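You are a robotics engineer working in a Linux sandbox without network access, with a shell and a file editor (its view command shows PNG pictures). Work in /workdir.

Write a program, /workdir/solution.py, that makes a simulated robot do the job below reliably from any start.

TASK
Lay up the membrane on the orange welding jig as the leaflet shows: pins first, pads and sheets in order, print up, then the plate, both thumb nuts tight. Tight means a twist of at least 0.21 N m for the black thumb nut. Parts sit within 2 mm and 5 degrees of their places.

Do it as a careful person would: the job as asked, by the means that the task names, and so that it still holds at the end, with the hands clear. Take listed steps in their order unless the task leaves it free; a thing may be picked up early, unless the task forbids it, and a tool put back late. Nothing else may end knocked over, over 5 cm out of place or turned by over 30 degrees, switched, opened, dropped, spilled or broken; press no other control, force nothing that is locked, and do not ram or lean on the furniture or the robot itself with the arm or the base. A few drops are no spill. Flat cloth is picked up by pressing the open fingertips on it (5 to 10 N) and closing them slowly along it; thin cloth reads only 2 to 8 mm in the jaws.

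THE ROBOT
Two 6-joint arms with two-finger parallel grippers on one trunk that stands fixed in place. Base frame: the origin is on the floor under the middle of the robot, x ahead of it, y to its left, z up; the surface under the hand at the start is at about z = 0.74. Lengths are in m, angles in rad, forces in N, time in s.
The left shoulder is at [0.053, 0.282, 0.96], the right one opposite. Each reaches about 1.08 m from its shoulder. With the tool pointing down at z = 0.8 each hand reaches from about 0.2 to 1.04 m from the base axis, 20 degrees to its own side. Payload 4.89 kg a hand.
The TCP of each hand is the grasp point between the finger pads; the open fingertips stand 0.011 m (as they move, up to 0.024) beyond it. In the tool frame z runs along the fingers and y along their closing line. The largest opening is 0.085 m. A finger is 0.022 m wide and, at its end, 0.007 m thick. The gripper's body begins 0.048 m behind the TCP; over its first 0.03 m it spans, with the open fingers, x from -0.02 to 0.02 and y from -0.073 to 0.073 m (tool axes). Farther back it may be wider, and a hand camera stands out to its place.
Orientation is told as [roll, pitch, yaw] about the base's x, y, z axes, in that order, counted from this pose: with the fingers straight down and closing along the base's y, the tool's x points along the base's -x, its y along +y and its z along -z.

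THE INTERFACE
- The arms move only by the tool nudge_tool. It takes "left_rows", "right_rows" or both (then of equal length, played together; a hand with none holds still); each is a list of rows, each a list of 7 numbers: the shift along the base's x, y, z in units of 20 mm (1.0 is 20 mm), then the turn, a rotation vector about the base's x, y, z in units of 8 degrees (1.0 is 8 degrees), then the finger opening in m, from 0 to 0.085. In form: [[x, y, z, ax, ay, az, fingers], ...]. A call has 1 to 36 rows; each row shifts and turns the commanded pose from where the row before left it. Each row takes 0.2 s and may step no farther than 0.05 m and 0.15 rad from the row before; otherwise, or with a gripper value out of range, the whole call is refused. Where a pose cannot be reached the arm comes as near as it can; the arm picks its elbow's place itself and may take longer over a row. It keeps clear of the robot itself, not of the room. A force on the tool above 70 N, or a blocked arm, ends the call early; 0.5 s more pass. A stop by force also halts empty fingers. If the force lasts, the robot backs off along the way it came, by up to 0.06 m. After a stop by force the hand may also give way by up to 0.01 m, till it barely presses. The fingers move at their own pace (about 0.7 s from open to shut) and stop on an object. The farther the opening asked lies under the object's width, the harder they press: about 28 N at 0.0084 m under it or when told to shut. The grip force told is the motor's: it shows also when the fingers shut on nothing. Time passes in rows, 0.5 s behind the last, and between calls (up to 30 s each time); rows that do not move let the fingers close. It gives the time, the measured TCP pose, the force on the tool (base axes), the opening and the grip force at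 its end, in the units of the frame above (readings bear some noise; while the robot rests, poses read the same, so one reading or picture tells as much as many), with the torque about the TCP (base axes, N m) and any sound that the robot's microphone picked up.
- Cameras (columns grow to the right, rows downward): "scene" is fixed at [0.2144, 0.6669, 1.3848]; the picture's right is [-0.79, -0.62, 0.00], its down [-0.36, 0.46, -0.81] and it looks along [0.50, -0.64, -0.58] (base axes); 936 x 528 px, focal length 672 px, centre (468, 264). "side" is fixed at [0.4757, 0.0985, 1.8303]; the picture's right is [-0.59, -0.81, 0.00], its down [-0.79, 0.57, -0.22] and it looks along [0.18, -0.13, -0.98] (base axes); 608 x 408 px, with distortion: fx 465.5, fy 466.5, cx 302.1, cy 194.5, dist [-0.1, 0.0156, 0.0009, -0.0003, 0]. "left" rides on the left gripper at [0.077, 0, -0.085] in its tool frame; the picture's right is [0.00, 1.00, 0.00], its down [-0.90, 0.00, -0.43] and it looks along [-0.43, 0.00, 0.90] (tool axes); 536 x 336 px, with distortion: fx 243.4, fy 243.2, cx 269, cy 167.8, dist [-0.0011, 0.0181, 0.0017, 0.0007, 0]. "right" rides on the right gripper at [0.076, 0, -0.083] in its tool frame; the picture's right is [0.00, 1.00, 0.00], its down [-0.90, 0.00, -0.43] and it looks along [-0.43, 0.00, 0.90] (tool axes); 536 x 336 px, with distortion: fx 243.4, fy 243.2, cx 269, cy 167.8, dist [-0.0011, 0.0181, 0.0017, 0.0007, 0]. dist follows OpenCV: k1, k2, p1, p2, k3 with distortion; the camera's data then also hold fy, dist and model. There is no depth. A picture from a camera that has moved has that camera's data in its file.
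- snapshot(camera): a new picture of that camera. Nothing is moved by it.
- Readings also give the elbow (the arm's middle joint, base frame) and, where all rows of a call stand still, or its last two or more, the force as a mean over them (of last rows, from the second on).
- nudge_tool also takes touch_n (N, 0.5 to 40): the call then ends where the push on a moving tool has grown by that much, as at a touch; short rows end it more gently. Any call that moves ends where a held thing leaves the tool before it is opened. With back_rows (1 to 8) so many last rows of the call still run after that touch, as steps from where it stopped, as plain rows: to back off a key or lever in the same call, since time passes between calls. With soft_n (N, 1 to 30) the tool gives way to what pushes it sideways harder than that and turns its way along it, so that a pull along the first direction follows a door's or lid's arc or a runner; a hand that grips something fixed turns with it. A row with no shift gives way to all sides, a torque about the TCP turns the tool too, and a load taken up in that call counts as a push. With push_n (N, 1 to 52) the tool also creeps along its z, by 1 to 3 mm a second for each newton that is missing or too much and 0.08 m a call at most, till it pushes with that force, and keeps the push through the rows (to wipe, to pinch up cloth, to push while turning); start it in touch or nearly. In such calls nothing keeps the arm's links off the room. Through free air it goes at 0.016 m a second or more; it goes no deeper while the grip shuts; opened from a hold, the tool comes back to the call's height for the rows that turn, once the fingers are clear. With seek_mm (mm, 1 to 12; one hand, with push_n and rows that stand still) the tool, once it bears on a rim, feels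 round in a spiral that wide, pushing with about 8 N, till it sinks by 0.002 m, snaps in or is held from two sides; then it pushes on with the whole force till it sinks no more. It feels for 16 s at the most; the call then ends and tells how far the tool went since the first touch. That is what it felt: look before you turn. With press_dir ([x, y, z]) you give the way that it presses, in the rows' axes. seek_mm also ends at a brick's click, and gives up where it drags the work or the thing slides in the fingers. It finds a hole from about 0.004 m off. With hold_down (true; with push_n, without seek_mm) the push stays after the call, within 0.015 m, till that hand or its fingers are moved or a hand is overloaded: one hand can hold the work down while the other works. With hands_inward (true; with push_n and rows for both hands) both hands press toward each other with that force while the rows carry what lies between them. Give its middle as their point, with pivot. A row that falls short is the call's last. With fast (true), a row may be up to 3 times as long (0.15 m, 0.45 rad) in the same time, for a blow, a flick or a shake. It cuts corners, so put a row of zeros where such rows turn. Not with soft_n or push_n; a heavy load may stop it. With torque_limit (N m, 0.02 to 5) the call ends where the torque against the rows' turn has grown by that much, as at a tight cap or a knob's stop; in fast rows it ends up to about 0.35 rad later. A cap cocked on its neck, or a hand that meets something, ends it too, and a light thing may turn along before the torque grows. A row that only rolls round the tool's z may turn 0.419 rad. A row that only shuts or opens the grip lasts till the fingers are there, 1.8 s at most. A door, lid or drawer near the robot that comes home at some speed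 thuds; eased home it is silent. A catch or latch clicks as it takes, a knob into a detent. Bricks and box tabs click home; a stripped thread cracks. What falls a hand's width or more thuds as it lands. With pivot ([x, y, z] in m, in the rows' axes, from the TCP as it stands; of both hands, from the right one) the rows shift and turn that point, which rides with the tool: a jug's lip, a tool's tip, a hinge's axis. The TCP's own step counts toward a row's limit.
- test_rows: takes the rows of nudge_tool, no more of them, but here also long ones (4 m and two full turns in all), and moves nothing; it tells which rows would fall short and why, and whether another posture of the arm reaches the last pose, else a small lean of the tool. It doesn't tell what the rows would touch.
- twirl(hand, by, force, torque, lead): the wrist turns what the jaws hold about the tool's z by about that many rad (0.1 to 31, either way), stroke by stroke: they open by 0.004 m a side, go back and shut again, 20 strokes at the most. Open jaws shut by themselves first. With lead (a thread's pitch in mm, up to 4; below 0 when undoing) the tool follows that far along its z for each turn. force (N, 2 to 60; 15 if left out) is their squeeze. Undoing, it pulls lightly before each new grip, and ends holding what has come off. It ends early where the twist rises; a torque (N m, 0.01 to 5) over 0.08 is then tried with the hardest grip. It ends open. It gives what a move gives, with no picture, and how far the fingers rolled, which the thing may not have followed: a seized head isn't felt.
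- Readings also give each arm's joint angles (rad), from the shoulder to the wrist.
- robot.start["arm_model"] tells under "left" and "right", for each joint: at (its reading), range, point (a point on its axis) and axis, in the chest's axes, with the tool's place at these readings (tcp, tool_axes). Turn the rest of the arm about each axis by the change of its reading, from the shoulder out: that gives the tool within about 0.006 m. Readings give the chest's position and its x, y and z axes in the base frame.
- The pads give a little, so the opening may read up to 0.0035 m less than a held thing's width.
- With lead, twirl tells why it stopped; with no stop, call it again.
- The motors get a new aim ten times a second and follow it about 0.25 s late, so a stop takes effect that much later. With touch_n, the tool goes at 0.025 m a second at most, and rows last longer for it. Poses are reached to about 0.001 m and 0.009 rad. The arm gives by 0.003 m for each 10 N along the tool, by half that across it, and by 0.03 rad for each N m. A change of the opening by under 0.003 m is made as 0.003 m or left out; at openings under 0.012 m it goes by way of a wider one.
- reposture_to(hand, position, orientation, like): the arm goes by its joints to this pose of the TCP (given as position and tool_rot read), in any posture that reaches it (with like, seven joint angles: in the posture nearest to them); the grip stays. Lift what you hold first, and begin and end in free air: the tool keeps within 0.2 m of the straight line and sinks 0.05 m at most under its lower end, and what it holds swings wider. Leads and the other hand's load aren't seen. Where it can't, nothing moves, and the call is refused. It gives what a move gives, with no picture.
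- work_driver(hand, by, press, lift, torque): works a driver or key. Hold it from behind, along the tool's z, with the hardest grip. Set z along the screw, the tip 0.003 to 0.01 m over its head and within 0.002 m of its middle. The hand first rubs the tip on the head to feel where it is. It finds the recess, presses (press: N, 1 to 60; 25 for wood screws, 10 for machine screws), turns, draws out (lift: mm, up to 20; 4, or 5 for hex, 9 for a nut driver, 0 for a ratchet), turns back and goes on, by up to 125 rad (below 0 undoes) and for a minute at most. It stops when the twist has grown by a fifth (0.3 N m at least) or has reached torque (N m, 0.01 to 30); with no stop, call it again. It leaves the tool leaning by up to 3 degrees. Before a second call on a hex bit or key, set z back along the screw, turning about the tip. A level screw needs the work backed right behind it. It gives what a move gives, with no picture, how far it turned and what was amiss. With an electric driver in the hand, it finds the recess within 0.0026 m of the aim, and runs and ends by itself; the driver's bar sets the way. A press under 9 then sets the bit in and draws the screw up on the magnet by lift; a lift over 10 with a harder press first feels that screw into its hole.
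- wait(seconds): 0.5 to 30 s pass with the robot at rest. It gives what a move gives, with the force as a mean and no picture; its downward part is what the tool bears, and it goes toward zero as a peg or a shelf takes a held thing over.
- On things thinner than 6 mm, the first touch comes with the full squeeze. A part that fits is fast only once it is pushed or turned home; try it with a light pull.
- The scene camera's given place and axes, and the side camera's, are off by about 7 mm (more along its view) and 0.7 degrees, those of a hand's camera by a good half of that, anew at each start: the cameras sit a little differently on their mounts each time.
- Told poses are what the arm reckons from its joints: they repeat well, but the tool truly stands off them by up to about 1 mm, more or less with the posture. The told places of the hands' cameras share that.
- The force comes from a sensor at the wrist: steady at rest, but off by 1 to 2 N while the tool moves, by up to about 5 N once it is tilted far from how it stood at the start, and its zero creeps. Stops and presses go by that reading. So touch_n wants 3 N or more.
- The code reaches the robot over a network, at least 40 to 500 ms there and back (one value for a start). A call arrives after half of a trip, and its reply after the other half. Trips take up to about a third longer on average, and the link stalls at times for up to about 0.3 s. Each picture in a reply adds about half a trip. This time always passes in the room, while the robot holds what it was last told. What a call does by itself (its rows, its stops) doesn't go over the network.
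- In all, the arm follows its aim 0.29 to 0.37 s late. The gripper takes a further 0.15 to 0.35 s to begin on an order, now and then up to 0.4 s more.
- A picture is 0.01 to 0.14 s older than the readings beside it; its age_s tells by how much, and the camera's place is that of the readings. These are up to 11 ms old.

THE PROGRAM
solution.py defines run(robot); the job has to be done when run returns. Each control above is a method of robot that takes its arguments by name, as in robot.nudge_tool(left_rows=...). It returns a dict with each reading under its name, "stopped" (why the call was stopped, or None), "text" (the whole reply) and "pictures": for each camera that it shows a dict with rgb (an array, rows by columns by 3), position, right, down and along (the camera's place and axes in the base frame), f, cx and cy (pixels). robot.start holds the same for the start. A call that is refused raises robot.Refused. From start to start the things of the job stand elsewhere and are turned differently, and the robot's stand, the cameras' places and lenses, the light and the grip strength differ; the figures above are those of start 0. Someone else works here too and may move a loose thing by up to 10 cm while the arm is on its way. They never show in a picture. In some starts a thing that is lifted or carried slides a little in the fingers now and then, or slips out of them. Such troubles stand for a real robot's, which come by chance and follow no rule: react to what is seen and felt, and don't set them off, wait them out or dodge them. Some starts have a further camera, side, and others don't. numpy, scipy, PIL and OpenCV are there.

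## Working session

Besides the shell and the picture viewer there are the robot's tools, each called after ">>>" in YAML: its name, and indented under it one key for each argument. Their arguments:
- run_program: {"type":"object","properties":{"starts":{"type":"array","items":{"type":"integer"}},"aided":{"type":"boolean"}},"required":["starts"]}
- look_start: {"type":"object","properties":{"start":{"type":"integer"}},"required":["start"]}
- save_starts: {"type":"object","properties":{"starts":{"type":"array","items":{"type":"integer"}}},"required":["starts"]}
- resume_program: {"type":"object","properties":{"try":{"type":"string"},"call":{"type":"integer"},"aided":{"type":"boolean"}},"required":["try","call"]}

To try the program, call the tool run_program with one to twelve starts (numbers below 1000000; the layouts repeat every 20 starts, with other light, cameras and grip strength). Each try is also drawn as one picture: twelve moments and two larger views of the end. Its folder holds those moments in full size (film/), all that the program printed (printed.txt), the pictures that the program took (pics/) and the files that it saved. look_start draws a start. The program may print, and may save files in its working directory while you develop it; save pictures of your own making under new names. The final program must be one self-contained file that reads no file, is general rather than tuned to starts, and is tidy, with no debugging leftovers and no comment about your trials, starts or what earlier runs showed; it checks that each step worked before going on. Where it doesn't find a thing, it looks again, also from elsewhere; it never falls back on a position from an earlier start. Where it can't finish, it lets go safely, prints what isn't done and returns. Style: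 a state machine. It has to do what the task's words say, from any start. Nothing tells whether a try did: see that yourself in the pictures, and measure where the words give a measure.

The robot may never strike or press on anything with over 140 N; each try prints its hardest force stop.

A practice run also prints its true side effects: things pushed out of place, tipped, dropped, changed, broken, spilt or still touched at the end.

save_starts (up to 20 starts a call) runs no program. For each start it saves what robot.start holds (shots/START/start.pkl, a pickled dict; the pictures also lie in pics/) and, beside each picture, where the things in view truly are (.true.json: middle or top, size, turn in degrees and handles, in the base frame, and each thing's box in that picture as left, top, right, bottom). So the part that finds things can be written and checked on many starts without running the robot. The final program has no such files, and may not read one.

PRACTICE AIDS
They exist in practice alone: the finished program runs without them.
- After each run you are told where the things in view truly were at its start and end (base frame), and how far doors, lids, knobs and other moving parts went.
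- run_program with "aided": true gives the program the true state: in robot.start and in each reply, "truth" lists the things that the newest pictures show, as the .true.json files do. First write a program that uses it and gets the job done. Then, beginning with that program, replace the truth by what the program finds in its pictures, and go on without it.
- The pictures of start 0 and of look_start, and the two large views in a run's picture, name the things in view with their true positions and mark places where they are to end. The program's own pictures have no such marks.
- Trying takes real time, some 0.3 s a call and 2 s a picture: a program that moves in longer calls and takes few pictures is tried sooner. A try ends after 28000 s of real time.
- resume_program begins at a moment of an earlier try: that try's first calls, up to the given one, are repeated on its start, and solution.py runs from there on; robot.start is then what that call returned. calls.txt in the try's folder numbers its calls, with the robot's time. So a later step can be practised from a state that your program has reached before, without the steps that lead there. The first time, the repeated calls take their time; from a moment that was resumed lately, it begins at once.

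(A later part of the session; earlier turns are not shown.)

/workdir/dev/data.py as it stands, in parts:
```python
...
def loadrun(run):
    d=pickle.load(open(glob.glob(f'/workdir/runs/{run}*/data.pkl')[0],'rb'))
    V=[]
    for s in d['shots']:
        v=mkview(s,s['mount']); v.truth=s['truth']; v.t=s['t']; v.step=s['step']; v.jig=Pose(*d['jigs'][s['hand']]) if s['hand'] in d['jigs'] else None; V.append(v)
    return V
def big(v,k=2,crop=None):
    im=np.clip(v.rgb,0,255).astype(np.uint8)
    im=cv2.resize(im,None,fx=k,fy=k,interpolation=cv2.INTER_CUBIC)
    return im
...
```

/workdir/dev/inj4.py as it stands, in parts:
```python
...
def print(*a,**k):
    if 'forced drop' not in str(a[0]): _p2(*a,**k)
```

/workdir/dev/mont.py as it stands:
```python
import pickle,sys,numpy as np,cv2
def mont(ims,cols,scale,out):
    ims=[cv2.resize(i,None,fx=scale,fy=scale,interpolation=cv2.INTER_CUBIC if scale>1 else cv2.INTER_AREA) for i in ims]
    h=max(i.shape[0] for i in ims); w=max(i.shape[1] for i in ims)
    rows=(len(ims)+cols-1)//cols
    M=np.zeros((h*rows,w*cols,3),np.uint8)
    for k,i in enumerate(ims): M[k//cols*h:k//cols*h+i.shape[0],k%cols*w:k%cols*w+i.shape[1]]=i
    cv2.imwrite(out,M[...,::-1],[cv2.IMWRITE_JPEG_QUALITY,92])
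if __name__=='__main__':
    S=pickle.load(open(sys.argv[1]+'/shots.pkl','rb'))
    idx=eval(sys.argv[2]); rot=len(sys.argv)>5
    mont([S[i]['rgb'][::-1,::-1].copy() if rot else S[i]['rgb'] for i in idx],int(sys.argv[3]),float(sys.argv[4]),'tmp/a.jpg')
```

```bash
cd /workdir && sed -n 1,60p dev/src/d_find.py; sed -n 195,290p dev/src/d_find.py
```

```text
# ---------------------------------------------------------------- evidence in pictures, from -1 (no) to 1 (yes)

def hue(rgb):
    log = np.log(rgb + 4)
    return log[..., ::2] - log[..., 1:2]


def hue_distances(rgb):
    red, blue = np.moveaxis(hue(rgb), -1, 0)
    return {name: np.hypot(red - known[0], blue - known[1]) for name, known in HUES.items()}


def colour_evidence(rgb, name):
    """Whether the hue is nearer to this one than to any other; the two reds count as one."""
    distance = hue_distances(rgb)
    own = np.min([distance.pop(key) for key in (('jig', 'pad') if name in ('jig', 'pad') else (name,))], 0)
    return np.clip((np.min(list(distance.values()), 0) - own) / 0.2, -1, 1)


def light_evidence(rgb):
    return np.minimum(colour_evidence(rgb, 'grey'), np.clip((rgb[..., 0] - 80) / 20, -1, 1))


def dark_evidence(rgb):
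    return np.minimum(colour_evidence(rgb, 'grey'), np.clip((135 - rgb[..., 0]) / 30, -1, 1))


def layer_evidence(rgb, kind, near_jig=False):
    if kind in ('white', 'plate'):
        return light_evidence(rgb)
    evidence = colour_evidence(rgb, kind)
    if kind == 'green':     # in glare its hue comes close to the mat's
        return np.maximum(evidence, np.clip((rgb[..., 1] - rgb[..., 0] - 65) / 15, -1, 1))
    if kind == 'pad' and near_jig:
        distance = hue_distances(rgb)
        return np.clip((distance['jig'] - distance['pad']) / 0.1, -1, evidence)
    return evidence


def brass_evidence(rgb):
    """Any yellow: brass is pale where it mirrors a lamp."""
    red, blue = np.moveaxis(hue(rgb), -1, 0)
    return np.clip(np.minimum(-0.42 - blue, 0.33 - abs(red - 0.15)) / 0.12, -1, 1)


def nut_evidence(rgb):
    return np.maximum(dark_evidence(rgb), brass_evidence(rgb))


def blanked(rgb, seen):
    """The picture, with the mat's hue wherever it is blind."""
    mat = np.exp(np.float32([HUES['mat'][0], 0, HUES['mat'][1]])) * np.median(rgb[seen, 1])
    return np.where(seen[..., None], rgb, mat)


def stands_out(image, size):
    """By how much things less than size pixels wide exceed their surroundings."""
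    return cv2.morphologyEx(image, cv2.MORPH_TOPHAT, cv2.getStructuringElement(cv2.MORPH_ELLIPSE, (int(size) | 1,) * 2))
    return []


# ---------------------------------------------------------------- fitting the parts

def layer_outline(kind):
    width, length, top = SIZES[kind]
    holes = [ring(x, y, top, PIN_HOLE_RADIUS) for x, y in BUSHINGS]
    holes += [ring(x, y, top, STUD_HOLE_RADIUS) for x, y in STUDS]
    return np.vstack([rectangle(0, 0, top, width, length), hole(np.vstack(holes))])


def fit_layer(views, kind, pose, spread, reaches):
    """Fit a sheet, a pad or the plate by where its own colour ends."""
    top = SIZES[kind][2]
    plain = pose([[(x, y, top) for x in (-0.018, -0.012, 0.012, 0.018) for y in np.arange(-0.12, 0.121, 0.005)
                   if kind in ('pad', 'plate') or abs(y) > 0.09]])
    sights = []
    for view in views:
        own = view.colours(plain)
        if len(own) > 8:
            outline = sharp_edges(layer_outline(kind), pose.inverse()(view.camera.p), top)
            sights.append((view, view.rgb - np.median(own, 0), outline))
    return fit_outline(sights, pose, spread, reaches=reaches, bleed=0.3) if sights else Fit(pose, None, 0.0, 0)


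def holes_found(views, kind, pose):
    """How many of a layer's holes show as plain discs of another colour, which its print does not."""
    top = SIZES[kind][2]
    circles = discs((0.0012, top / 2), (0.003, top / 2), (0.0078, top))
    points = pose(np.array([(*xy, 0) for xy in BUSHINGS + STUDS])[:, None] + circles)
    found = 0.0
    for view in views:
        pixels = view.project(points)
        inner, outer = np.split(np.log(view.sample(view.rgb, pixels) + 8), [32], 1)
        inside, around = (np.linalg.norm(shades - np.median(outer, 1)[:, None], axis=-1) for shades in (inner, outer))
        plainness = np.percentile(inside, 25, 1) - np.percentile(around, 75, 1)
        found += np.clip(plainness / 0.12 - 1, 0, 1) @ (view.sample(view.clear, pixels).min(1) > 0.99)
    return found


def best_layer(views, kind, fits, merit):
    """The holes tell roughly where a layer is and which way round, and the merit of its fit tells exactly."""
    rough = max(fits, key=lambda fit: merit(fit) + 20 * holes_found(views, kind, fit.pose))
    return max((fit for fit in fits if fit.pose.near(rough.pose, 0.005, 1.0)), key=merit)


def lengthwise(pose, step):
    """The pose, slid along its length either way: a layer's long edges fit at each of these."""
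    return [pose * Pose((0, y, 0)) for y in np.arange(-0.054, 0.055, step)]


def fit_held_layer(view, kind, grip):
    """Fit a layer in the jaws, which may have slid, tipped or rolled from where the grip had it."""
    def merit(fit):
        change = grip * view.tool.inverse() * fit.pose
        return fit.count - abs(turn_vector(change.R)) @ (100, 30, 0) - 700 * min(np.linalg.norm(change.p), 0.012)

    def best(guesses):
        spread = (0.001, 0.002, 0.002, 0.025, 0.01, 0.01)
        return best_layer([view], kind, [fit_layer([view], kind, guess, spread, (4, 2, 2)) for guess in guesses], merit)

    tools = [view.tool.nudged((slide, 0, sink, 0, tip, 0))
             for tip, slide, sink in product(np.linspace(-0.3, 0.3, 13), (-0.004, 0.0, 0.004), (-0.004, 0.0, 0.004))]
    for holds in ([grip.inverse()], lengthwise(grip.inverse(), 0.018)):
        fit = best(lengthwise(best(tool * hold for tool, hold in product(tools, holds)).pose, 0.003))
        if fit.share > 0.62:
            break
    rolled = best(fit.pose.nudged((0, 0, rise, 0, roll, 0))
                  for roll, rise in product(np.linspace(-0.24, 0.24, 13), (-0.002, 0.0, 0.002)))
    return rolled if rolled.count > fit.count + 10 else fit


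def fit_resting_layer(views, part):
    """Fit a layer near a pose, either way round."""
    spread = (0.004, 0.004, 0.004, 0.01, 0.002 if part.pose.tilt < 0.02 else 0.05, 0.04)

    def best(guesses):
        fits = [fit_layer(views, part.kind, guess * Pose.flat(0, 0, 0, end), spread, (8, 5, 3, 2, 2))
                for guess, end in product(guesses, (0, np.pi))]
        return best_layer(views, part.kind, fits, lambda fit: fit.count)

    fit = best([part.pose])
    return best(lengthwise(fit.pose, 0.009)) if 0.3 < fit.share < 0.7 else fit


def shows_on_top(view, kind, under, pose):
    """Whether the plain ends of a layer at this pose have its colour rather than that of the one under it."""
    colours = view.colours(pose([corners((-0.018, -0.012, 0.012, 0.018), (-0.12, -0.1, 0.1, 0.12), (0,))]))
    out_of_glare = colours[np.argsort(colours.min(1))[:8]]
    distance = hue_distances(out_of_glare)
    own, other = (distance.get(name, distance['grey']) for name in (kind, under))
    return np.sum(own < other) > max(3, 0.7 * len(own))


def fit_nut(views, pose, spread):
```

```bash
cd /workdir && cat > tmp/q1.py <<'E'
# plate: estimate in the jaws (last align picture, and lowered picture) against truth, and the final true place
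import glob,re,numpy as np,pickle,os
np.set_printoptions(precision=1,suppress=True)
for d in sorted(glob.glob('/workdir/runs/0[2-3]*/log.txt')):
    L=open(d).read()
    if 'truth [' not in L: continue
    cal=re.findall(r'array\(\[\s*([-\d. ]+),\s*([-\d. ]+),\s*([-\d. ]+)\]\), (?:np.float64\()?(-?[\d.]+)',L)
    if len(cal)<2: continue
    C={h:np.array(c[:3],float) for h,c in zip('lr',cal[:2])}
    J=np.array([round((C['l'][0]-0.02)/0.05)*0.05+0.02,round((C['l'][1]-0.017)/0.05)*0.05+0.017,0.74])
    for m in re.finditer(r'step 9 lay_layer\n(.*?)== \d+ step 9 check_layer',L,re.S):
        b=m[1]
        if '==' in b: b=b[b.rfind('=='):]
        ins=re.findall(r'inhand share (\S+) n (\d+).*?truth (\[.*?\]) yaw (\S+) tilt (\d+) err \[(.*?)\]',b)
        r=re.findall(r' ([lr]) nudge_tool .*?rot=\[(.*?)\]',b)
        if len(ins)<2: continue
        h=r[-1][0]; rot=eval(r[-1][1]); s=np.sign(rot[2])
        e=[np.array(i[5].split(),float)-(C[h]-J)*1000 for i in ins[-2:]]
        t=[(np.array(eval(i[2]))-J)*1000 for i in ins[-2:]]
        print(d.split('/')[3],h,'rot',np.array(rot),'cal',(C[h]-J)*1000,'err above',e[0],'down',e[1],'true above',t[0][:2],'down',t[1], 'err along cam',round(s*e[0][1],1),round(s*e[1][1],1))
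E
tmp/py tmp/q1.py
```

```text
021_start143 l rot [-0.  -0.  -1.6] cal [-0.5  0.7 -0.5] err above [ 0. -1.  1.] down [ 0.5 -1.5 -0. ] true above [0. 1.] down [ 0.  1. 43.] err along cam 1.0 1.5
021_start151 l rot [-0.  -0.  -1.6] cal [0.8 0.5 0. ] err above [ 0.5 -0.9  0.4] down [-0.1 -0.2  0.2] true above [-1.  1.] down [-0.  0. 42.] err along cam 0.9 0.2
027_start300 l rot [ 0.  -0.  -1.6] cal [-1.1  0.8 -0.6] err above [ 0.  -0.6 -0.7] down [ 0.2 -0.4 -0.7] true above [-0.  1.] down [-0.  1. 42.] err along cam 0.6 0.4
027_start301 l rot [ 0.  -0.  -1.6] cal [-0.6 -0.6 -0.9] err above [ 0.9 -0.9 -0.3] down [ 0.3 -0.9 -0.2] true above [-1.  1.] down [-0.  1. 42.] err along cam 0.9 0.9
027_start302 l rot [ 0.  -0.  -1.6] cal [-0.3  0.1  0. ] err above [ 1.2 -1.   0.3] down [ 1.1 -0.8  0.6] true above [-1.  1.] down [-1.  1. 42.] err along cam 1.0 0.8
027_start303 r rot [ 0.   0.5 -1.6] cal [-0.7  0.3 -0.4] err above [-0.2 -0.4  0.2] down [ 0.7 -0.9 -0.7] true above [0. 0.] down [ 0.  0. 42.] err along cam 0.4 0.9
027_start305 l rot [-0.   0.  -1.6] cal [-1.2 -0.2 -0.6] err above [ 0.4  0.2 -0.4] down [ 0.5 -0.1 -0.1] true above [-0.  0.] down [-0.  0. 43.] err along cam -0.2 0.1
027_start307 l rot [ 0.  -0.  -1.6] cal [-0.3 -0.3 -0.4] err above [ 0.3  0.  -0.3] down [ 0.2 -0.8 -0.3] true above [0. 0.] down [ 0.  1. 42.] err along cam -0.0 0.8
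027_start311 r rot [0.  0.2 1.6] cal [1.1 0.7 0.2] err above [-0.1  0.  -0.1] down [ 0.4 -0.9  0. ] true above [-0.  0.] down [-0.  1. 43.] err along cam 0.0 -0.9
027_start312 l rot [ 0.   0.  -1.6] cal [ 0.4  0.4 -0.4] err above [-0.2 -1.2  0.2] down [ 0.5 -1.1 -0.4] true above [-0.  1.] down [-0.  0. 43.] err along cam 1.2 1.1
027_start313 l rot [-0.  -0.  -1.6] cal [-0.5 -0.6 -0.2] err above [ 0.3 -1.1 -0.3] down [ 0.6 -0.6 -0.1] true above [0. 1.] down [ 0.  1. 42.] err along cam 1.1 0.6
027_start314 r rot [0.  0.  1.6] cal [-0.6 -0.4 -0.2] err above [ 0.1 -0.   0.4] down [ 0.6  0.7 -2.3] true above [0. 0.] down [ 0.  0. 42.] err along cam -0.0 0.7
028_start304 l rot [ 0.   0.  -1.6] cal [ 0.  -0.8 -0.9] err above [ 0.1  0.  -0.3] down [ 0.3  0.1 -0.2] true above [0. 0.] down [ 0.  0. 42.] err along cam -0.0 -0.1
028_start309 l rot [ 0.   0.  -1.6] cal [-0.1 -0.2  0.3] err above [-0.2 -0.7 -0.1] down [ 0.5 -0.7 -0.2] true above [0. 1.] down [ 0.  1. 42.] err along cam 0.7 0.7
028_start310 l rot [-0.   0.2  1.6] cal [ 0.6 -0.7 -0.3] err above [0.1 0.6 0.2] down [ 0.  0. -0.] true above [0. 0.] down [ 0.  0. 42.] err along cam 0.6 0.0
028_start315 l rot [ 0.   0.  -1.6] cal [-0.9  0.6 -0.7] err above [ 0.3 -1.   0.1] down [ 0.3 -0.7  0.4] true above [-0.  1.] down [-0.  1. 42.] err along cam 1.0 0.7
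028_start317 l rot [ 0.  -0.  -1.6] cal [ 0.9 -0.6 -0.6] err above [ 0.1 -0.5 -0.3] down [ 0.1 -0.   0.3] true above [-0.  0.] down [-0.  0. 42.] err along cam 0.5 0.0
028_start319 l rot [ 0.   0.  -1.6] cal [-0.9 -0.2 -0.1] err above [0.2 0.  0.8] down [0.2 0.  0.4] true above [-0.  0.] down [-0.  0. 42.] err along cam -0.0 -0.0
030_start224 l rot [-0.   0.8  1.6] cal [-1.3  0.3 -0.9] err above [ 0.1 -0.9  0.1] down [ 0.2 -1.2  0.5] true above [0. 1.] down [ 0.  1. 42.] err along cam -0.9 -1.2
030_start226 r rot [-0.   0.5 -1.6] cal [ 0.   0.2 -0.9] err above [ 0.2 -0.4 -0.6] down [-0.4 -0.4  1. ] true above [0. 0.] down [ 1.  1. 42.] err along cam 0.4 0.4
```

```bash
cd /workdir && cat > tmp/q2.py <<'E'
import glob,re,numpy as np,pickle,os
np.set_printoptions(precision=2,suppress=True)
S={}
for d in sorted(glob.glob('/workdir/runs/0[1-3]*/log.txt')):
    L=open(d).read()
    if 'truth [' not in L or int(d.split('/')[3][:3])<17: continue
    cal=re.findall(r'array\(\[\s*([-\d. ]+),\s*([-\d. ]+),\s*([-\d. ]+)\]\), (?:np.float64\()?(-?[\d.]+)',L)
    if len(cal)<2: continue
    C={h:np.array(c[:3],float) for h,c in zip('lr',cal[:2])}
    J=np.array([round((C['l'][0]-0.02)/0.05)*0.05+0.02,round((C['l'][1]-0.017)/0.05)*0.05+0.017,0.74])
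    for m in re.finditer(r'step (\d) lay_layer\n((?:(?!==).*\n)*)== \d+ step \d check_layer',L):
        b=m[2]; k=int(m[1])
        ins=re.findall(r'inhand share (\S+) n (\d+).*?truth (\[.*?\]) yaw (\S+) tilt (\d+) err \[(.*?)\]',b)
        r=re.findall(r' ([lr]) nudge_tool .*?rot=\[(.*?)\]',b)
        if len(ins)<2: continue
        h=r[-1][0]; rot=eval(r[-1][1]); s=np.sign(rot[2])
        e=[np.array(i[5].split(),float)-(C[h]-J)*1000 for i in ins[-2:]]
        t=[(np.array(eval(i[2]))-J)*1000 for i in ins[-2:]]
        if np.abs(e).max()<4: S.setdefault((k,h,s),[]).append(np.r_[e[0],e[1],t[0][:2],t[1][:2]])
for k in sorted(S): a=np.array(S[k]); print(k[0],k[1],k[2],len(a),'err above',a[:,:3].mean(0),a[:,:3].std(0),'down',a[:,3:6].mean(0),'true above',a[:,6:8].mean(0),'down',a[:,8:].mean(0))
E
tmp/py tmp/q2.py
```

```text
3 l -1.0 26 err above [ 0.23 -0.68  0.5 ] [0.39 0.33 0.68] down [ 0.27 -0.65  0.69] true above [-0.23  0.81] down [-0.12  0.73]
3 l 1.0 4 err above [-0.07 -0.22  0.4 ] [0.49 0.35 0.21] down [-0.05  0.03  0.32] true above [0.25 0.25] down [0.25 0.25]
3 r -1.0 3 err above [ 0.23 -0.43  0.6 ] [0.12 0.33 0.37] down [ 0.   -0.43  1.27] true above [-0.33  0.33] down [-0.    0.33]
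3 r 1.0 18 err above [0.19 0.06 0.57] [0.36 0.49 0.42] down [ 0.18 -0.06  0.82] true above [-0.22 -0.  ] down [-0.17 -0.11]
4 l -1.0 5 err above [-0.12 -0.68  0.52] [0.39 0.67 0.95] down [ 0.2  -0.76  0.34] true above [-0.   0.8] down [-0.   0.8]
4 l 1.0 1 err above [-0.6  0.3  1. ] [0. 0. 0.] down [-0.4 -0.7  1.2] true above [1. 0.] down [1. 0.]
4 r -1.0 4 err above [ 0.23 -0.72  0.47] [0.23 0.35 0.37] down [ 0.   -0.57  0.77] true above [0.   0.75] down [0.   0.75]
4 r 1.0 31 err above [ 0.22 -0.06  0.48] [0.41 0.3  0.38] down [0.23 0.03 1.07] true above [-0.26  0.06] down [-0.16  0.03]
5 l -1.0 28 err above [ 0.31 -0.68 -0.53] [0.39 0.43 0.64] down [ 0.38 -0.64  0.4 ] true above [-0.21  0.75] down [-0.43  0.71]
5 l 1.0 5 err above [-0.32  0.52  0.44] [0.49 0.39 0.27] down [-0.04  0.44  0.6 ] true above [ 0.4 -0.6] down [ 0.4 -0.8]
5 r -1.0 3 err above [ 0.03 -1.33  0.83] [0.12 0.21 0.05] down [-0.3  -1.13  1.1 ] true above [-0.  1.] down [0.33 1.  ]
5 r 1.0 2 err above [ 0.2  -0.1   0.25] [0.1  0.3  0.05] down [ 0.2 -0.4  0.9] true above [0. 0.] down [0. 0.]
6 l -1.0 7 err above [ 0.   -0.5   0.74] [0.2  0.33 0.41] down [ 0.2  -0.47  0.6 ] true above [-0.14  0.43] down [-0.14  0.43]
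6 l 1.0 4 err above [-0.25 -0.07  1.12] [0.4  0.15 0.54] down [-0.27  0.25  1.15] true above [0.25 0.25] down [0.25 0.  ]
6 r -1.0 3 err above [ 0.2  -0.5   1.17] [0.29 0.36 0.26] down [-0.23 -0.23  0.77] true above [0.33 0.67] down [0.   0.33]
6 r 1.0 22 err above [ 0.22 -0.18  0.57] [0.35 0.34 0.35] down [ 0.26 -0.15  0.85] true above [-0.18  0.05] down [-0.18  0.14]
7 l -1.0 28 err above [ 0.24 -0.66  0.52] [0.38 0.42 0.37] down [ 0.28 -0.62  0.72] true above [-0.36  0.68] down [-0.25  0.61]
7 l 1.0 1 err above [ 0.6  0.1 -0.1] [0. 0. 0.] down [0.5 0.3 1.1] true above [-1.  0.] down [-1.  0.]
7 r -1.0 2 err above [ 0.35 -1.3   1.  ] [0.25 0.6  0.1 ] down [ 0.45 -0.65  1.1 ] true above [-0.5  1.5] down [-0.5  1. ]
7 r 1.0 4 err above [-0.25  0.28 -0.1 ] [0.3  0.19 0.66] down [-0.12  0.3   0.62] true above [ 0.25 -0.25] down [ 0.5  -0.25]
8 l -1.0 16 err above [ 0.18 -0.65  0.11] [0.36 0.43 0.55] down [ 0.23 -0.63  0.37] true above [-0.25  0.5 ] down [-0.25  0.56]
8 l 1.0 1 err above [0.3 0.1 0.9] [0. 0. 0.] down [-0.2 -0.2  0.6] true above [-0.  0.] down [-0.  0.]
8 r -1.0 3 err above [-0.07 -0.3   0.13] [0.52 0.33 0.45] down [-0.27 -0.4   0.5 ] true above [0.33 0.33] down [0.   0.33]
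8 r 1.0 10 err above [0.1  0.05 0.18] [0.45 0.25 0.27] down [0.33 0.11 0.54] true above [-0.2  0. ] down [-0.2  0.1]
9 l -1.0 17 err above [ 0.24 -0.6  -0.04] [0.36 0.43 0.49] down [ 0.34 -0.51 -0.05] true above [-0.18  0.65] down [-0.06  0.53]
9 l 1.0 6 err above [-0.1  -0.22  0.05] [0.35 0.72 0.57] down [-0.28 -0.38 -0.03] true above [0.17 0.17] down [0.5 0.5]
9 r -1.0 5 err above [-0.12 -0.52 -0.36] [0.19 0.35 0.38] down [ 0.04 -0.68  0.02] true above [0.  0.4] down [0.2 0.6]
9 r 1.0 3 err above [0.1  0.23 0.47] [0.16 0.33 0.49] down [ 0.47  0.13 -0.57] true above [-0.  0.] down [-0.    0.33]
```

```bash
cd /workdir && for s in 306 308 316 318; do echo "=== $s"; grep -n "INJECT\|TROUBLE\|slid to\|   plan \|   parts" runs/028_start$s/log.txt | cut -c1-210 | awk '{a[NR]=$0} /INJECT/{l=NR} END{for(i=l;i<=NR&&i<l+16;i++)print a[i]}'; done
```

```text
=== 306
589:!! INJECT blue at [-0.003  0.131  0.085]
607:   parts ['pad [ 0.8415 -0.0669  0.75  ] tilt 19 yaw 1 truth [0.839, -0.067, 0.751] yaw -89.0 tilt 162 err [ 2.5  0.1 -1. ]', 'blue [0.6961 0.1127 0.7556] tilt 10 yaw -47 truth [0.695, 0.113, 0.757] yaw -13
609:   plan blue [0.6961 0.1127 0.7556] tilt 10 yaw -47 right c2.1 o0.064 g[ -0. -43.  18.] ang[43. 10.  0.] -> seat [ 0.77  -0.032  0.774] ang[90.  0.  0.] truth [0.695, 0.113, 0.757] yaw -137.0 tilt 9 err [ 1
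619:   plan blue [0.6949 0.1131 0.7576] tilt 9 yaw -47 right c1.7 o0.064 g[ -0. -32.  13.] ang[43.  9.  0.] -> seat [ 0.77  -0.032  0.774] ang[90.  0.  0.] truth [0.695, 0.113, 0.757] yaw -137.0 tilt 9 err [-0.
649:   plan pad [ 0.8415 -0.0669  0.75  ] tilt 19 yaw 1 NO GRIP truth [0.839, -0.067, 0.751] yaw -89.0 tilt 162 err [ 2.5  0.1 -1. ] cpu 1.4
654:   slid to pad [ 0.8415 -0.0669  0.75  ] tilt 19 yaw 1 edge -inf
668:   parts ['pad [ 0.8391 -0.0665  0.7513] tilt 19 yaw 1 truth [0.839, -0.067, 0.751] yaw -89.0 tilt 162 err [0.1 0.5 0.3]'] missing [] cpu 0.5
670:   plan pad [ 0.8391 -0.0665  0.7513] tilt 19 yaw 1 NO GRIP truth [0.839, -0.067, 0.751] yaw -89.0 tilt 162 err [0.1 0.5 0.3] cpu 1.4
678:   slid to pad [ 0.8398 -0.1164  0.7513] tilt 19 yaw 1 edge -inf
693:   parts ['pad [ 0.8423 -0.1173  0.7484] tilt 20 yaw 2 truth [0.841, -0.118, 0.75] yaw -88.0 tilt 161 err [ 1.3  0.7 -1.6]'] missing ['nut'] cpu 0.5
695:   plan pad [ 0.8423 -0.1173  0.7484] tilt 20 yaw 2 NO GRIP truth [0.841, -0.118, 0.75] yaw -88.0 tilt 161 err [ 1.3  0.7 -1.6] cpu 1.5
697:!! TROUBLE shove the pad can be neither gripped nor shoved
712:   parts ['pad [ 0.842  -0.1173  0.7482] tilt 19 yaw 2 truth [0.841, -0.118, 0.75] yaw -88.0 tilt 161 err [ 1.   0.7 -1.8]'] missing ['nut'] cpu 0.5
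714:   plan pad [ 0.842  -0.1173  0.7482] tilt 19 yaw 2 NO GRIP truth [0.841, -0.118, 0.75] yaw -88.0 tilt 161 err [ 1.   0.7 -1.8] cpu 1.6
716:!! TROUBLE shove the pad can be neither gripped nor shoved
731:   parts ['pad [ 0.8422 -0.1172  0.7482] tilt 20 yaw 2 truth [0.841, -0.118, 0.75] yaw -88.0 tilt 161 err [ 1.2  0.8 -1.8]'] missing ['nut'] cpu 0.5
=== 308
269:!! INJECT pad at [-0.001 -0.034  0.085]
287:   parts ['pad [ 0.5899 -0.0669  0.7683] tilt 35 yaw 3 truth [0.59, -0.068, 0.768] yaw -87.0 tilt 35 err [-0.1  1.1  0.3]'] missing [] cpu 3.5
289:   plan pad [0.6831 0.2644 0.7698] tilt 0 yaw 1 left c6.2 o0.064 g[ -0. 109.  13.] ang[-89.  -0.   0.] -> seat [ 0.621 -0.033  0.767] ang[-90.   0.   0.] truth [0.682, 0.264, 0.769] yaw -89.0 tilt 0 err [1.
299:   plan pad [0.6833 0.2644 0.7689] tilt 0 yaw 1 left c6.2 o0.064 g[ -0. 109.  13.] ang[-89.   0.  -0.] -> seat [ 0.621 -0.033  0.767] ang[-90.   0.   0.] truth [0.682, 0.264, 0.769] yaw -89.0 tilt 0 err [ 1
353:!! TROUBLE check_layer the pad does not lie flat on the stack
369:   parts ['pad [ 0.5902 -0.0682  0.7677] tilt 33 yaw 3 truth [0.589, -0.068, 0.767] yaw -87.0 tilt 33 err [ 1.2 -0.2  0.7]'] missing ['pad'] cpu 10.5
400:   parts ['green [ 0.7641 -0.3267  0.7687] tilt 0 yaw -1', 'yellow [0.7652 0.2604 0.7688] tilt 0 yaw 1', 'blue [0.6013 0.2624 0.7686] tilt 0 yaw 1', 'white [ 0.6004 -0.3248  0.769 ] tilt 0 yaw -1', 'plate [
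402:   plan pad [ 0.5896 -0.0676  0.7679] tilt 34 yaw 3 NO GRIP truth [0.589, -0.068, 0.767] yaw -87.0 tilt 33 err [0.6 0.4 0.9] cpu 11.7
407:   slid to pad [ 0.5896 -0.0676  0.7679] tilt 34 yaw 3 edge -inf
421:   parts ['pad [ 0.5896 -0.0672  0.7677] tilt 33 yaw 3 truth [0.589, -0.068, 0.767] yaw -87.0 tilt 33 err [0.6 0.8 0.7]', 'pad [ 0.65   -0.0514  0.7508] tilt 0 yaw -180 truth [0.621, -0.033, 0.779] yaw -90.
423:   plan pad [ 0.5896 -0.0672  0.7677] tilt 33 yaw 3 NO GRIP truth [0.589, -0.068, 0.767] yaw -87.0 tilt 33 err [0.6 0.8 0.7] cpu 8.9
430:   slid to pad [ 0.5493 -0.0555  0.7677] tilt 33 yaw -16 edge -inf
445:   parts ['pad [ 0.65   -0.0116  0.7509] tilt 0 yaw -0 truth [0.62, -0.033, 0.773] yaw -90.0 tilt 7 err [ 30.   21.4 -22.1]', 'pad [ 0.5807 -0.0671  0.7617] tilt 26 yaw 0 truth [0.58, -0.068, 0.761] yaw -90
447:   plan pad [ 0.5807 -0.0671  0.7617] tilt 26 yaw 0 right c2.8 o0.064 g[ -0. -21.  18.] ang[ 90.   0. -26.] -> seat [ 0.62  -0.031  0.768] ang[90.  0.  0.] truth [0.58, -0.068, 0.761] yaw -90.0 tilt 26 err 
456:   plan pad [ 0.5805 -0.0673  0.7618] tilt 26 yaw 0 right c2.7 o0.064 g[ -0. -21.  18.] ang[ 90.  -0. -26.] -> seat [ 0.62  -0.031  0.768] ang[90.  0.  0.] truth [0.58, -0.068, 0.761] yaw -90.0 tilt 26 err 
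464:!! TROUBLE carry_layer the pad is not in the jaws
=== 316
509:!! INJECT blue at [0.001 0.097 0.085]
527:   parts ['blue [0.7406 0.1977 0.7486] tilt 14 yaw -4 truth [0.741, 0.199, 0.749] yaw -94.0 tilt 14 err [-0.4 -1.3 -0.4]'] missing ['nut'] cpu 4.3
529:   plan blue [0.7406 0.1977 0.7486] tilt 14 yaw -4 NO GRIP truth [0.741, 0.199, 0.749] yaw -94.0 tilt 14 err [-0.4 -1.3 -0.4] cpu 1.5
561:   slid to blue [0.7357 0.1279 0.7486] tilt 14 yaw -4 edge 0.335
576:   parts ['blue [0.7386 0.1528 0.7484] tilt 18 yaw -0 truth [0.739, 0.154, 0.748] yaw -90.0 tilt 18 err [-0.4 -1.2  0.4]'] missing ['nut'] cpu 1.9
578:   plan blue [0.7386 0.1528 0.7484] tilt 18 yaw -0 NO GRIP truth [0.739, 0.154, 0.748] yaw -90.0 tilt 18 err [-0.4 -1.2  0.4] cpu 1.5
585:   slid to blue [0.7385 0.1328 0.7484] tilt 18 yaw -0 edge 0.335
600:   parts ['blue [0.7391 0.141  0.7484] tilt 18 yaw -0 truth [0.74, 0.142, 0.748] yaw -90.0 tilt 17 err [-0.9 -1.   0.4]'] missing ['nut'] cpu 0.5
602:   plan blue [0.7391 0.141  0.7484] tilt 18 yaw -0 NO GRIP truth [0.74, 0.142, 0.748] yaw -90.0 tilt 17 err [-0.9 -1.   0.4] cpu 1.2
609:   slid to blue [0.7391 0.121  0.7484] tilt 18 yaw -0 edge 0.335
624:   parts ['blue [0.7393 0.1303 0.7483] tilt 18 yaw 180 truth [0.74, 0.132, 0.748] yaw -90.0 tilt 17 err [-0.7 -1.7  0.3]'] missing ['nut'] cpu 0.6
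626:   plan blue [0.7393 0.1303 0.7483] tilt 18 yaw 180 NO GRIP truth [0.74, 0.132, 0.748] yaw -90.0 tilt 17 err [-0.7 -1.7  0.3] cpu 1.5
634:   slid to blue [0.7392 0.1103 0.7483] tilt 18 yaw 180 edge 0.335
649:   parts ['blue [0.7397 0.1202 0.7484] tilt 19 yaw 0 truth [0.74, 0.121, 0.748] yaw -90.0 tilt 17 err [-0.3 -0.8  0.4]'] missing ['nut'] cpu 1.9
651:   plan blue [0.7397 0.1202 0.7484] tilt 19 yaw 0 NO GRIP truth [0.74, 0.121, 0.748] yaw -90.0 tilt 17 err [-0.3 -0.8  0.4] cpu 1.7
658:   slid to blue [0.7397 0.1402 0.7484] tilt 19 yaw 0 edge 0.335
=== 318
180:!! INJECT pad at [ 0.002 -0.117  0.085]
198:   parts [] missing ['pad'] cpu 9.2
229:   parts ['pad [0.7334 0.4148 0.7699] tilt 0 yaw 1', 'green [ 0.8143 -0.1774  0.7687] tilt 0 yaw -1', 'yellow [0.815  0.4106 0.7689] tilt 0 yaw 1', 'blue [0.6511 0.4128 0.7685] tilt 0 yaw 1', 'white [ 0.650
231:   plan pad [0.7334 0.4148 0.7699] tilt 0 yaw 1 left c2.0 o0.064 g[-0. 32. 13.] ang[-89.   0.   0.] -> seat [0.671 0.117 0.768] ang[-90.   0.   0.] truth [0.732, 0.414, 0.769] yaw -89.0 tilt 0 err [1.4 0.8 
240:   plan pad [0.7334 0.4148 0.7699] tilt 0 yaw 1 left c2.0 o0.064 g[-0. 32. 13.] ang[-89.   0.   0.] -> seat [0.671 0.117 0.768] ang[-90.   0.   0.] truth [0.732, 0.414, 0.769] yaw -89.0 tilt 0 err [1.4 0.8 
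292:!! TROUBLE check_layer the pad does not lie flat on the stack
307:   parts ['pad [0.672  0.1175 0.7748] tilt 2 yaw 0 truth [0.67, 0.118, 0.774] yaw -90.0 tilt 2 err [ 2.  -0.5  0.8]', 'pad [ 0.7034 -0.001   0.7668] tilt 19 yaw -19 truth [0.701, -0.001, 0.767] yaw -109.0 t
309:   plan pad [0.672  0.1175 0.7748] tilt 2 yaw 0 right c1.6 o0.064 g[-0. 21. 13.] ang[-90.  -2.  -0.] -> seat [0.67  0.118 0.768] ang[-90.   0.   0.] truth [0.67, 0.118, 0.774] yaw -90.0 tilt 2 err [ 2.  -0.
319:   plan pad [0.6703 0.1184 0.7745] tilt 2 yaw 0 right c1.5 o0.064 g[-0. 21. 13.] ang[-90.  -2.  -0.] -> seat [0.67  0.118 0.768] ang[-90.   0.   0.] truth [0.67, 0.118, 0.774] yaw -90.0 tilt 2 err [0.3 0.4 
368:!! TROUBLE check_layer the pad does not lie flat on the stack
383:   parts ['pad [0.6702 0.1178 0.775 ] tilt 2 yaw 0 truth [0.67, 0.118, 0.775] yaw -90.0 tilt 2 err [ 0.2 -0.2 -0. ]', 'pad [ 0.7021 -0.0004  0.766 ] tilt 22 yaw -18 truth [0.701, -0.001, 0.766] yaw -109.0 t
385:   plan pad [0.6702 0.1178 0.775 ] tilt 2 yaw 0 left c1.9 o0.064 g[-0. 32. 13.] ang[-90.  -2.   0.] -> seat [0.671 0.117 0.768] ang[-90.   0.   0.] truth [0.67, 0.118, 0.775] yaw -90.0 tilt 2 err [ 0.2 -0.2
395:   plan pad [0.6713 0.1178 0.7755] tilt 2 yaw 0 left c1.9 o0.064 g[-0. 32. 13.] ang[-90.  -2.  -0.] -> seat [0.671 0.117 0.768] ang[-90.   0.   0.] truth [0.67, 0.118, 0.775] yaw -90.0 tilt 2 err [ 1.3 -0.2
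447:!! TROUBLE check_layer the pad does not lie flat on the stack
462:   parts ['pad [0.6723 0.1176 0.7749] tilt 2 yaw 1 truth [0.67, 0.118, 0.774] yaw -90.0 tilt 2 err [ 2.3 -0.4  0.9]', 'pad [ 0.7045 -0.0007  0.7661] tilt 21 yaw -18 truth [0.702, -0.001, 0.766] yaw -109.0 t
464:   plan pad [0.6723 0.1176 0.7749] tilt 2 yaw 1 right c2.2 o0.064 g[-0. 10. 13.] ang[-89.  -2.  -0.] -> seat [0.67  0.118 0.768] ang[-90.   0.   0.] truth [0.67, 0.118, 0.774] yaw -90.0 tilt 2 err [ 2.3 -0.
```

```bash
cd /workdir && cat > tmp/m2.py <<'E'
from data import *
ims=[]
for s in (306,308,316,318):
    V=loadrun(f'028_start{s}')
    W=[v for v in V if v.tag=='search'][-6:]
    ims+=[big(W[i],1) for i in (0,2,4)]
cv2.imwrite('/workdir/tmp/m1.png',np.vstack([np.hstack(ims[i:i+3]) for i in range(0,len(ims),3)])[...,::-1])
E
tmp/py tmp/m2.py
```

```text
(no output)
```

View /workdir/tmp/m1.png

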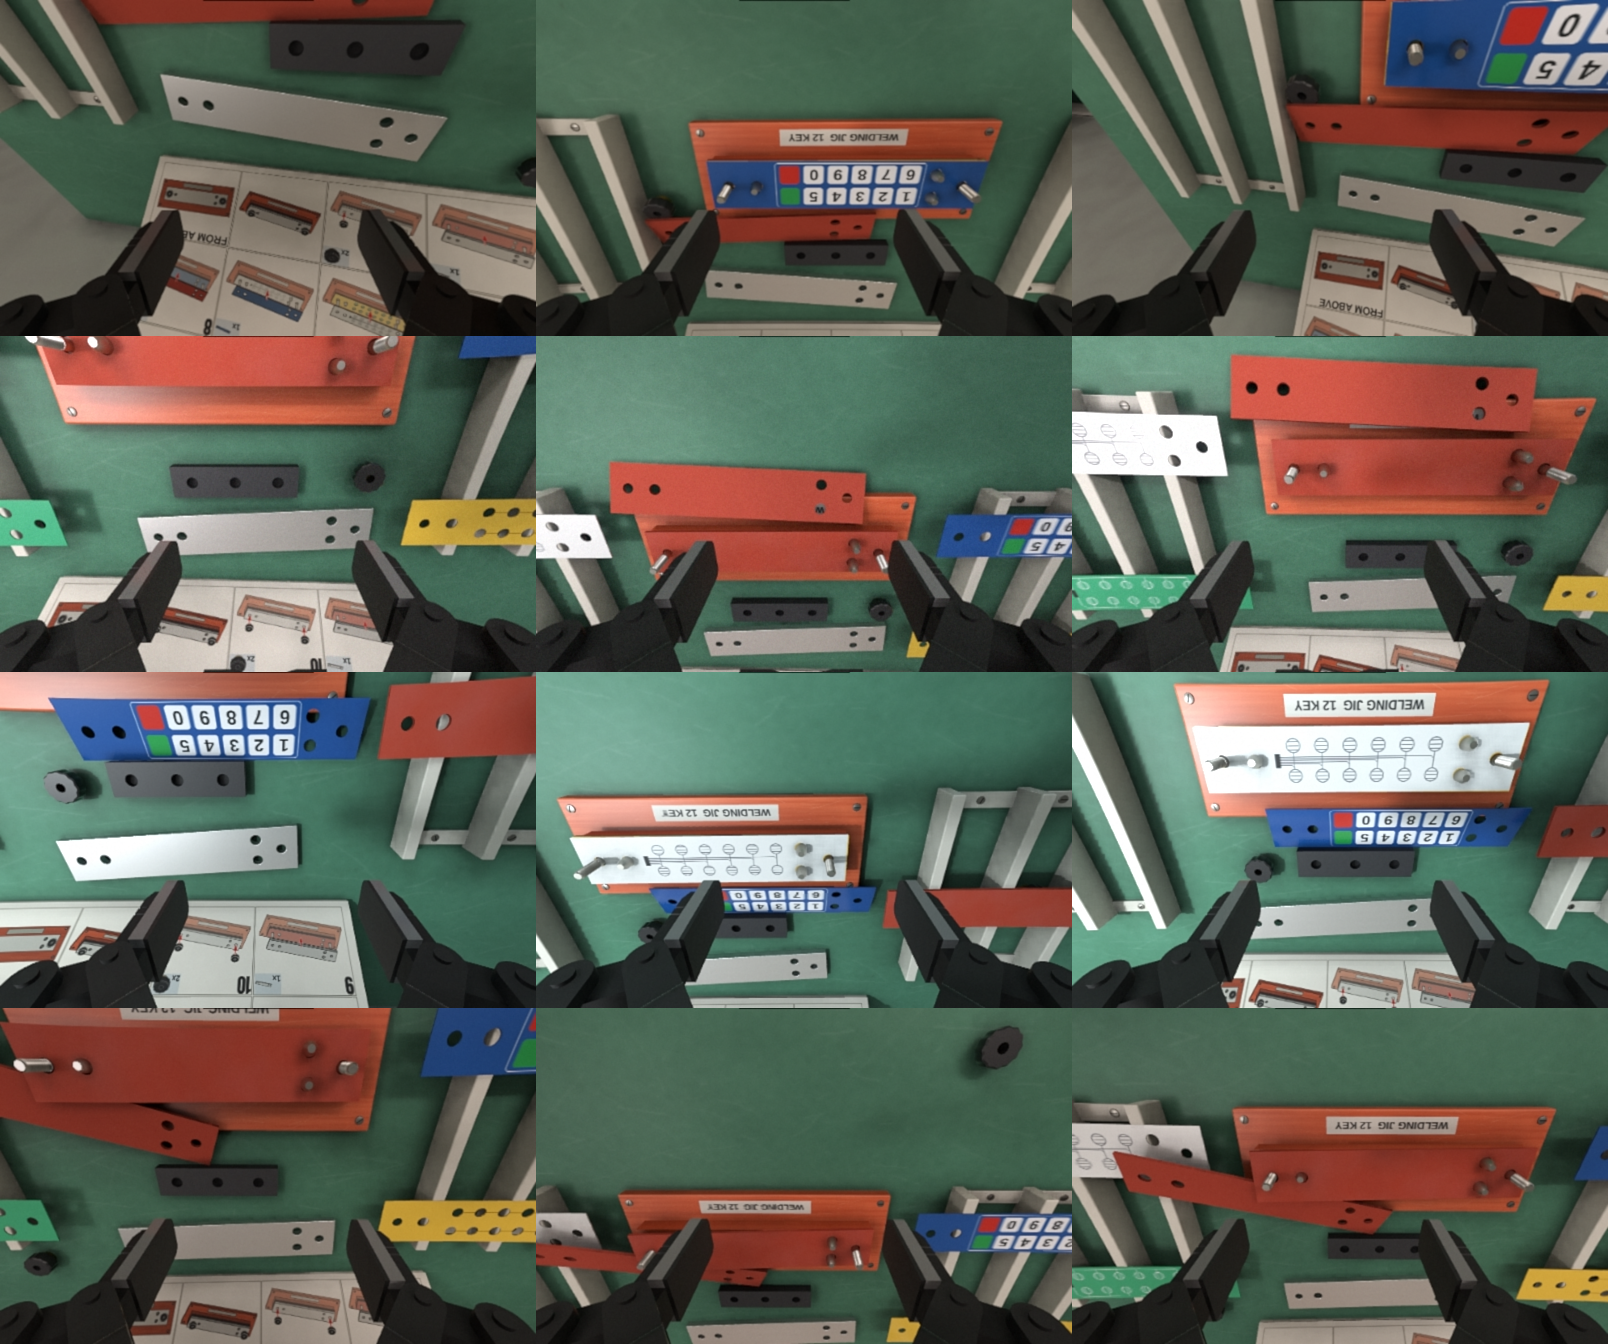

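```bash
cd /workdir && cat tmp/z4.py; tmp/py tmp/z4.py 2>&1 | cut -c1-170 | tail -130
```

```text
import glob,re,os
for d in sorted(glob.glob('/workdir/runs/0[12]*')):
    if not os.path.exists(d+'/log.txt'): continue
    L=open(d+'/log.txt').read().split('\n')
    J=[l for l in L if l.startswith('   cal [')]
    if not J: continue
    j=[float(x) for x in re.search(r'array\(\[(.*?)\]',J[0])[1].split(',')]
    step=None; inj=False; last=None
    for i,l in enumerate(L):
        m=re.match(r'== (\d+) step (\d+) (\w+)',l)
        if m: step=int(m[2]); state=m[3]
        if 'INJECT' in l: inj=True
        if l.startswith('!! TROUBLE') and ('left the tool' in l or 'not in the jaws' in l or 'INJECT' in l or 'forced' in l):
            if 3<=step<=9:
                nxt=[x for x in L[i:i+60] if x.startswith('   plan')][:1]
                m=nxt and re.search(r'plan (\w+) \[(.*?)\] tilt (\S+) yaw (\S+) (.{0,22})',nxt[0])
                if m:
                    p=[float(x) for x in m[2].split()]
                    print(os.path.basename(d),step,state,'INJ' if inj else 'nat',m[1],'rel %.3f %.3f %.3f'%(p[0]-j[0],p[1]-j[1],p[2]-j[2]),'tilt',m[3],'yaw',m[4],m[5])
            inj=False
019_start104 3 carry_layer nat pad rel 0.062 0.297 0.030 tilt 0 yaw 1 left c1.9 o0.064 g[-0.
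019_start104 6 lay_layer INJ white rel 0.001 0.000 0.033 tilt 1 yaw 0 NO GRIP truth [0.771, 
019_start104 9 carry_layer INJ plate rel 0.181 0.020 0.005 tilt 1 yaw -3 left c3.2 o0.064 g[ 0.
019_start108 6 lay_layer INJ white rel -0.001 0.001 0.035 tilt 0 yaw 0 NO GRIP truth [0.62, -
019_start108 7 carry_layer INJ blue rel -0.001 0.200 0.046 tilt 9 yaw -0 right c1.2 o0.064 g[ -
019_start108 8 lay_layer INJ pad rel -0.001 0.001 0.038 tilt 0 yaw 1 NO GRIP truth [0.62, -
019_start116 6 carry_layer INJ white rel -0.020 -0.250 0.032 tilt 1 yaw -0 right c1.6 o0.064 g[  
019_start116 7 carry_layer INJ blue rel -0.003 0.168 0.045 tilt 15 yaw -0 left c1.7 o0.064 g[-0.
019_start116 8 carry_layer INJ pad rel 0.061 -0.268 0.030 tilt 0 yaw -1 left c1.6 o0.064 g[-0.
019_start116 9 carry_layer nat plate rel 0.191 -0.011 0.005 tilt 0 yaw 5 left c1.4 o0.064 g[ 0.
019_start121 7 carry_layer INJ blue rel -0.001 0.224 0.041 tilt 9 yaw 1 right c1.9 o0.064 g[ -
019_start121 9 carry_layer INJ plate rel 0.193 0.052 0.005 tilt 0 yaw -3 left c1.1 o0.064 g[-0.
019_start125 5 carry_layer INJ yellow rel -0.000 0.000 0.033 tilt 0 yaw 0 NO GRIP truth [0.72, 0
019_start125 6 carry_layer INJ white rel -0.001 -0.030 0.055 tilt 4 yaw -3 left c0.7 o0.064 g[-0.
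019_start125 8 lay_layer INJ pad rel 0.000 0.000 0.037 tilt 0 yaw 0 NO GRIP truth [0.72, 0
019_start126 3 carry_layer INJ pad rel 0.062 0.297 0.029 tilt 0 yaw 1 left c1.9 o0.064 g[-0.
019_start126 5 carry_layer INJ yellow rel 0.000 0.000 0.033 tilt 0 yaw -0 NO GRIP truth [0.77, -
019_start126 8 carry_layer INJ pad rel -0.001 -0.250 0.034 tilt 2 yaw -0 right c2.0 o0.064 g[  
019_start129 4 carry_layer INJ green rel 0.143 -0.281 0.029 tilt 1 yaw -0 right c2.4 o0.064 g[-0
019_start129 9 carry_layer INJ plate rel 0.158 0.015 0.004 tilt 1 yaw -1 left c4.1 o0.064 g[ 0.
019_start132 6 carry_layer INJ white rel -0.000 -0.001 0.034 tilt 0 yaw 0 NO GRIP truth [0.62, 0
019_start132 7 carry_layer INJ blue rel -0.001 0.073 0.055 tilt 9 yaw 0 right c0.9 o0.064 g[ -
021_start151 9 carry_layer INJ plate rel 0.073 0.033 0.016 tilt 0 yaw -0 left c5.2 o0.059 g[-0.
021_start151 9 pick nat plate rel 0.066 0.033 0.013 tilt 20 yaw 0 right c7.9 o0.059 g[-0
021_start151 9 lay_layer nat plate rel 0.008 0.011 0.054 tilt 6 yaw 14 left c1.1 o0.064 g[-0.
021_start152 3 carry_layer INJ pad rel 0.055 -0.253 0.030 tilt 0 yaw -1 right c2.3 o0.064 g[  
022_start200 3 carry_layer nat pad rel 0.062 0.297 0.030 tilt 0 yaw 1 left c1.8 o0.064 g[-0.
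022_start203 9 carry_layer nat plate rel 0.170 0.012 0.005 tilt 1 yaw 1 left c3.7 o0.064 g[ 0.
022_start205 9 carry_layer nat plate rel 0.153 0.031 0.005 tilt 0 yaw 3 left c3.0 o0.064 g[-0.
022_start208 3 lay_layer nat pad rel -0.000 0.010 0.061 tilt 0 yaw 0 right c0.7 o0.064 g[ -
026_start210 5 carry_layer nat yellow rel 0.083 0.253 0.029 tilt 0 yaw 2 left c2.1 o0.064 g[-0.
026_start210 9 carry_layer nat plate rel 0.165 0.018 0.004 tilt 1 yaw -1 left c3.5 o0.064 g[-0.
026_start212 9 carry_layer nat plate rel 0.081 -0.050 0.011 tilt 16 yaw 0 NO GRIP  cpu 5.8
026_start216 4 carry_layer nat green rel 0.146 -0.276 0.030 tilt 1 yaw -0 right c2.2 o0.064 g[-0
026_start216 8 carry_layer nat pad rel 0.063 -0.287 0.031 tilt 0 yaw -0 left c1.6 o0.064 g[-0.
026_start216 9 carry_layer nat plate rel 0.099 0.000 0.015 tilt 1 yaw -10 right c1.3 o0.064 g[ 0
027_start300 9 carry_layer INJ plate rel 0.068 0.029 0.013 tilt 19 yaw -0 left c4.9 o0.059 g[-0.
027_start302 5 carry_layer nat yellow rel 0.106 0.251 0.028 tilt 1 yaw 1 left c2.0 o0.064 g[-0.
027_start302 9 carry_layer INJ plate rel 0.069 -0.028 0.011 tilt 19 yaw 0 left c3.7 o0.059 g[ -0
027_start312 9 pick INJ plate rel 0.062 -0.021 0.013 tilt 22 yaw 0 left c6.5 o0.059 g[ -0
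027_start313 9 pick INJ plate rel 0.156 -0.006 0.005 tilt 0 yaw 4 right c4.0 o0.064 g[ -
027_start313 9 carry_layer INJ plate rel 0.068 0.028 0.012 tilt 19 yaw -0 left c3.7 o0.058 g[-0.
028_start308 3 carry_layer INJ pad rel 0.029 -0.019 0.011 tilt 0 yaw -180 NO GRIP truth [0.62, -
028_start310 9 carry_layer INJ plate rel 0.036 0.035 0.037 tilt 29 yaw 18 left c1.4 o0.064 g[ 0.
028_start315 9 pick INJ plate rel 0.070 -0.020 0.016 tilt 0 yaw 1 right c9.3 o0.059 g[ -
028_start319 9 pick INJ plate rel 0.204 0.018 0.004 tilt 0 yaw -1 left c2.5 o0.064 g[ 0.
```

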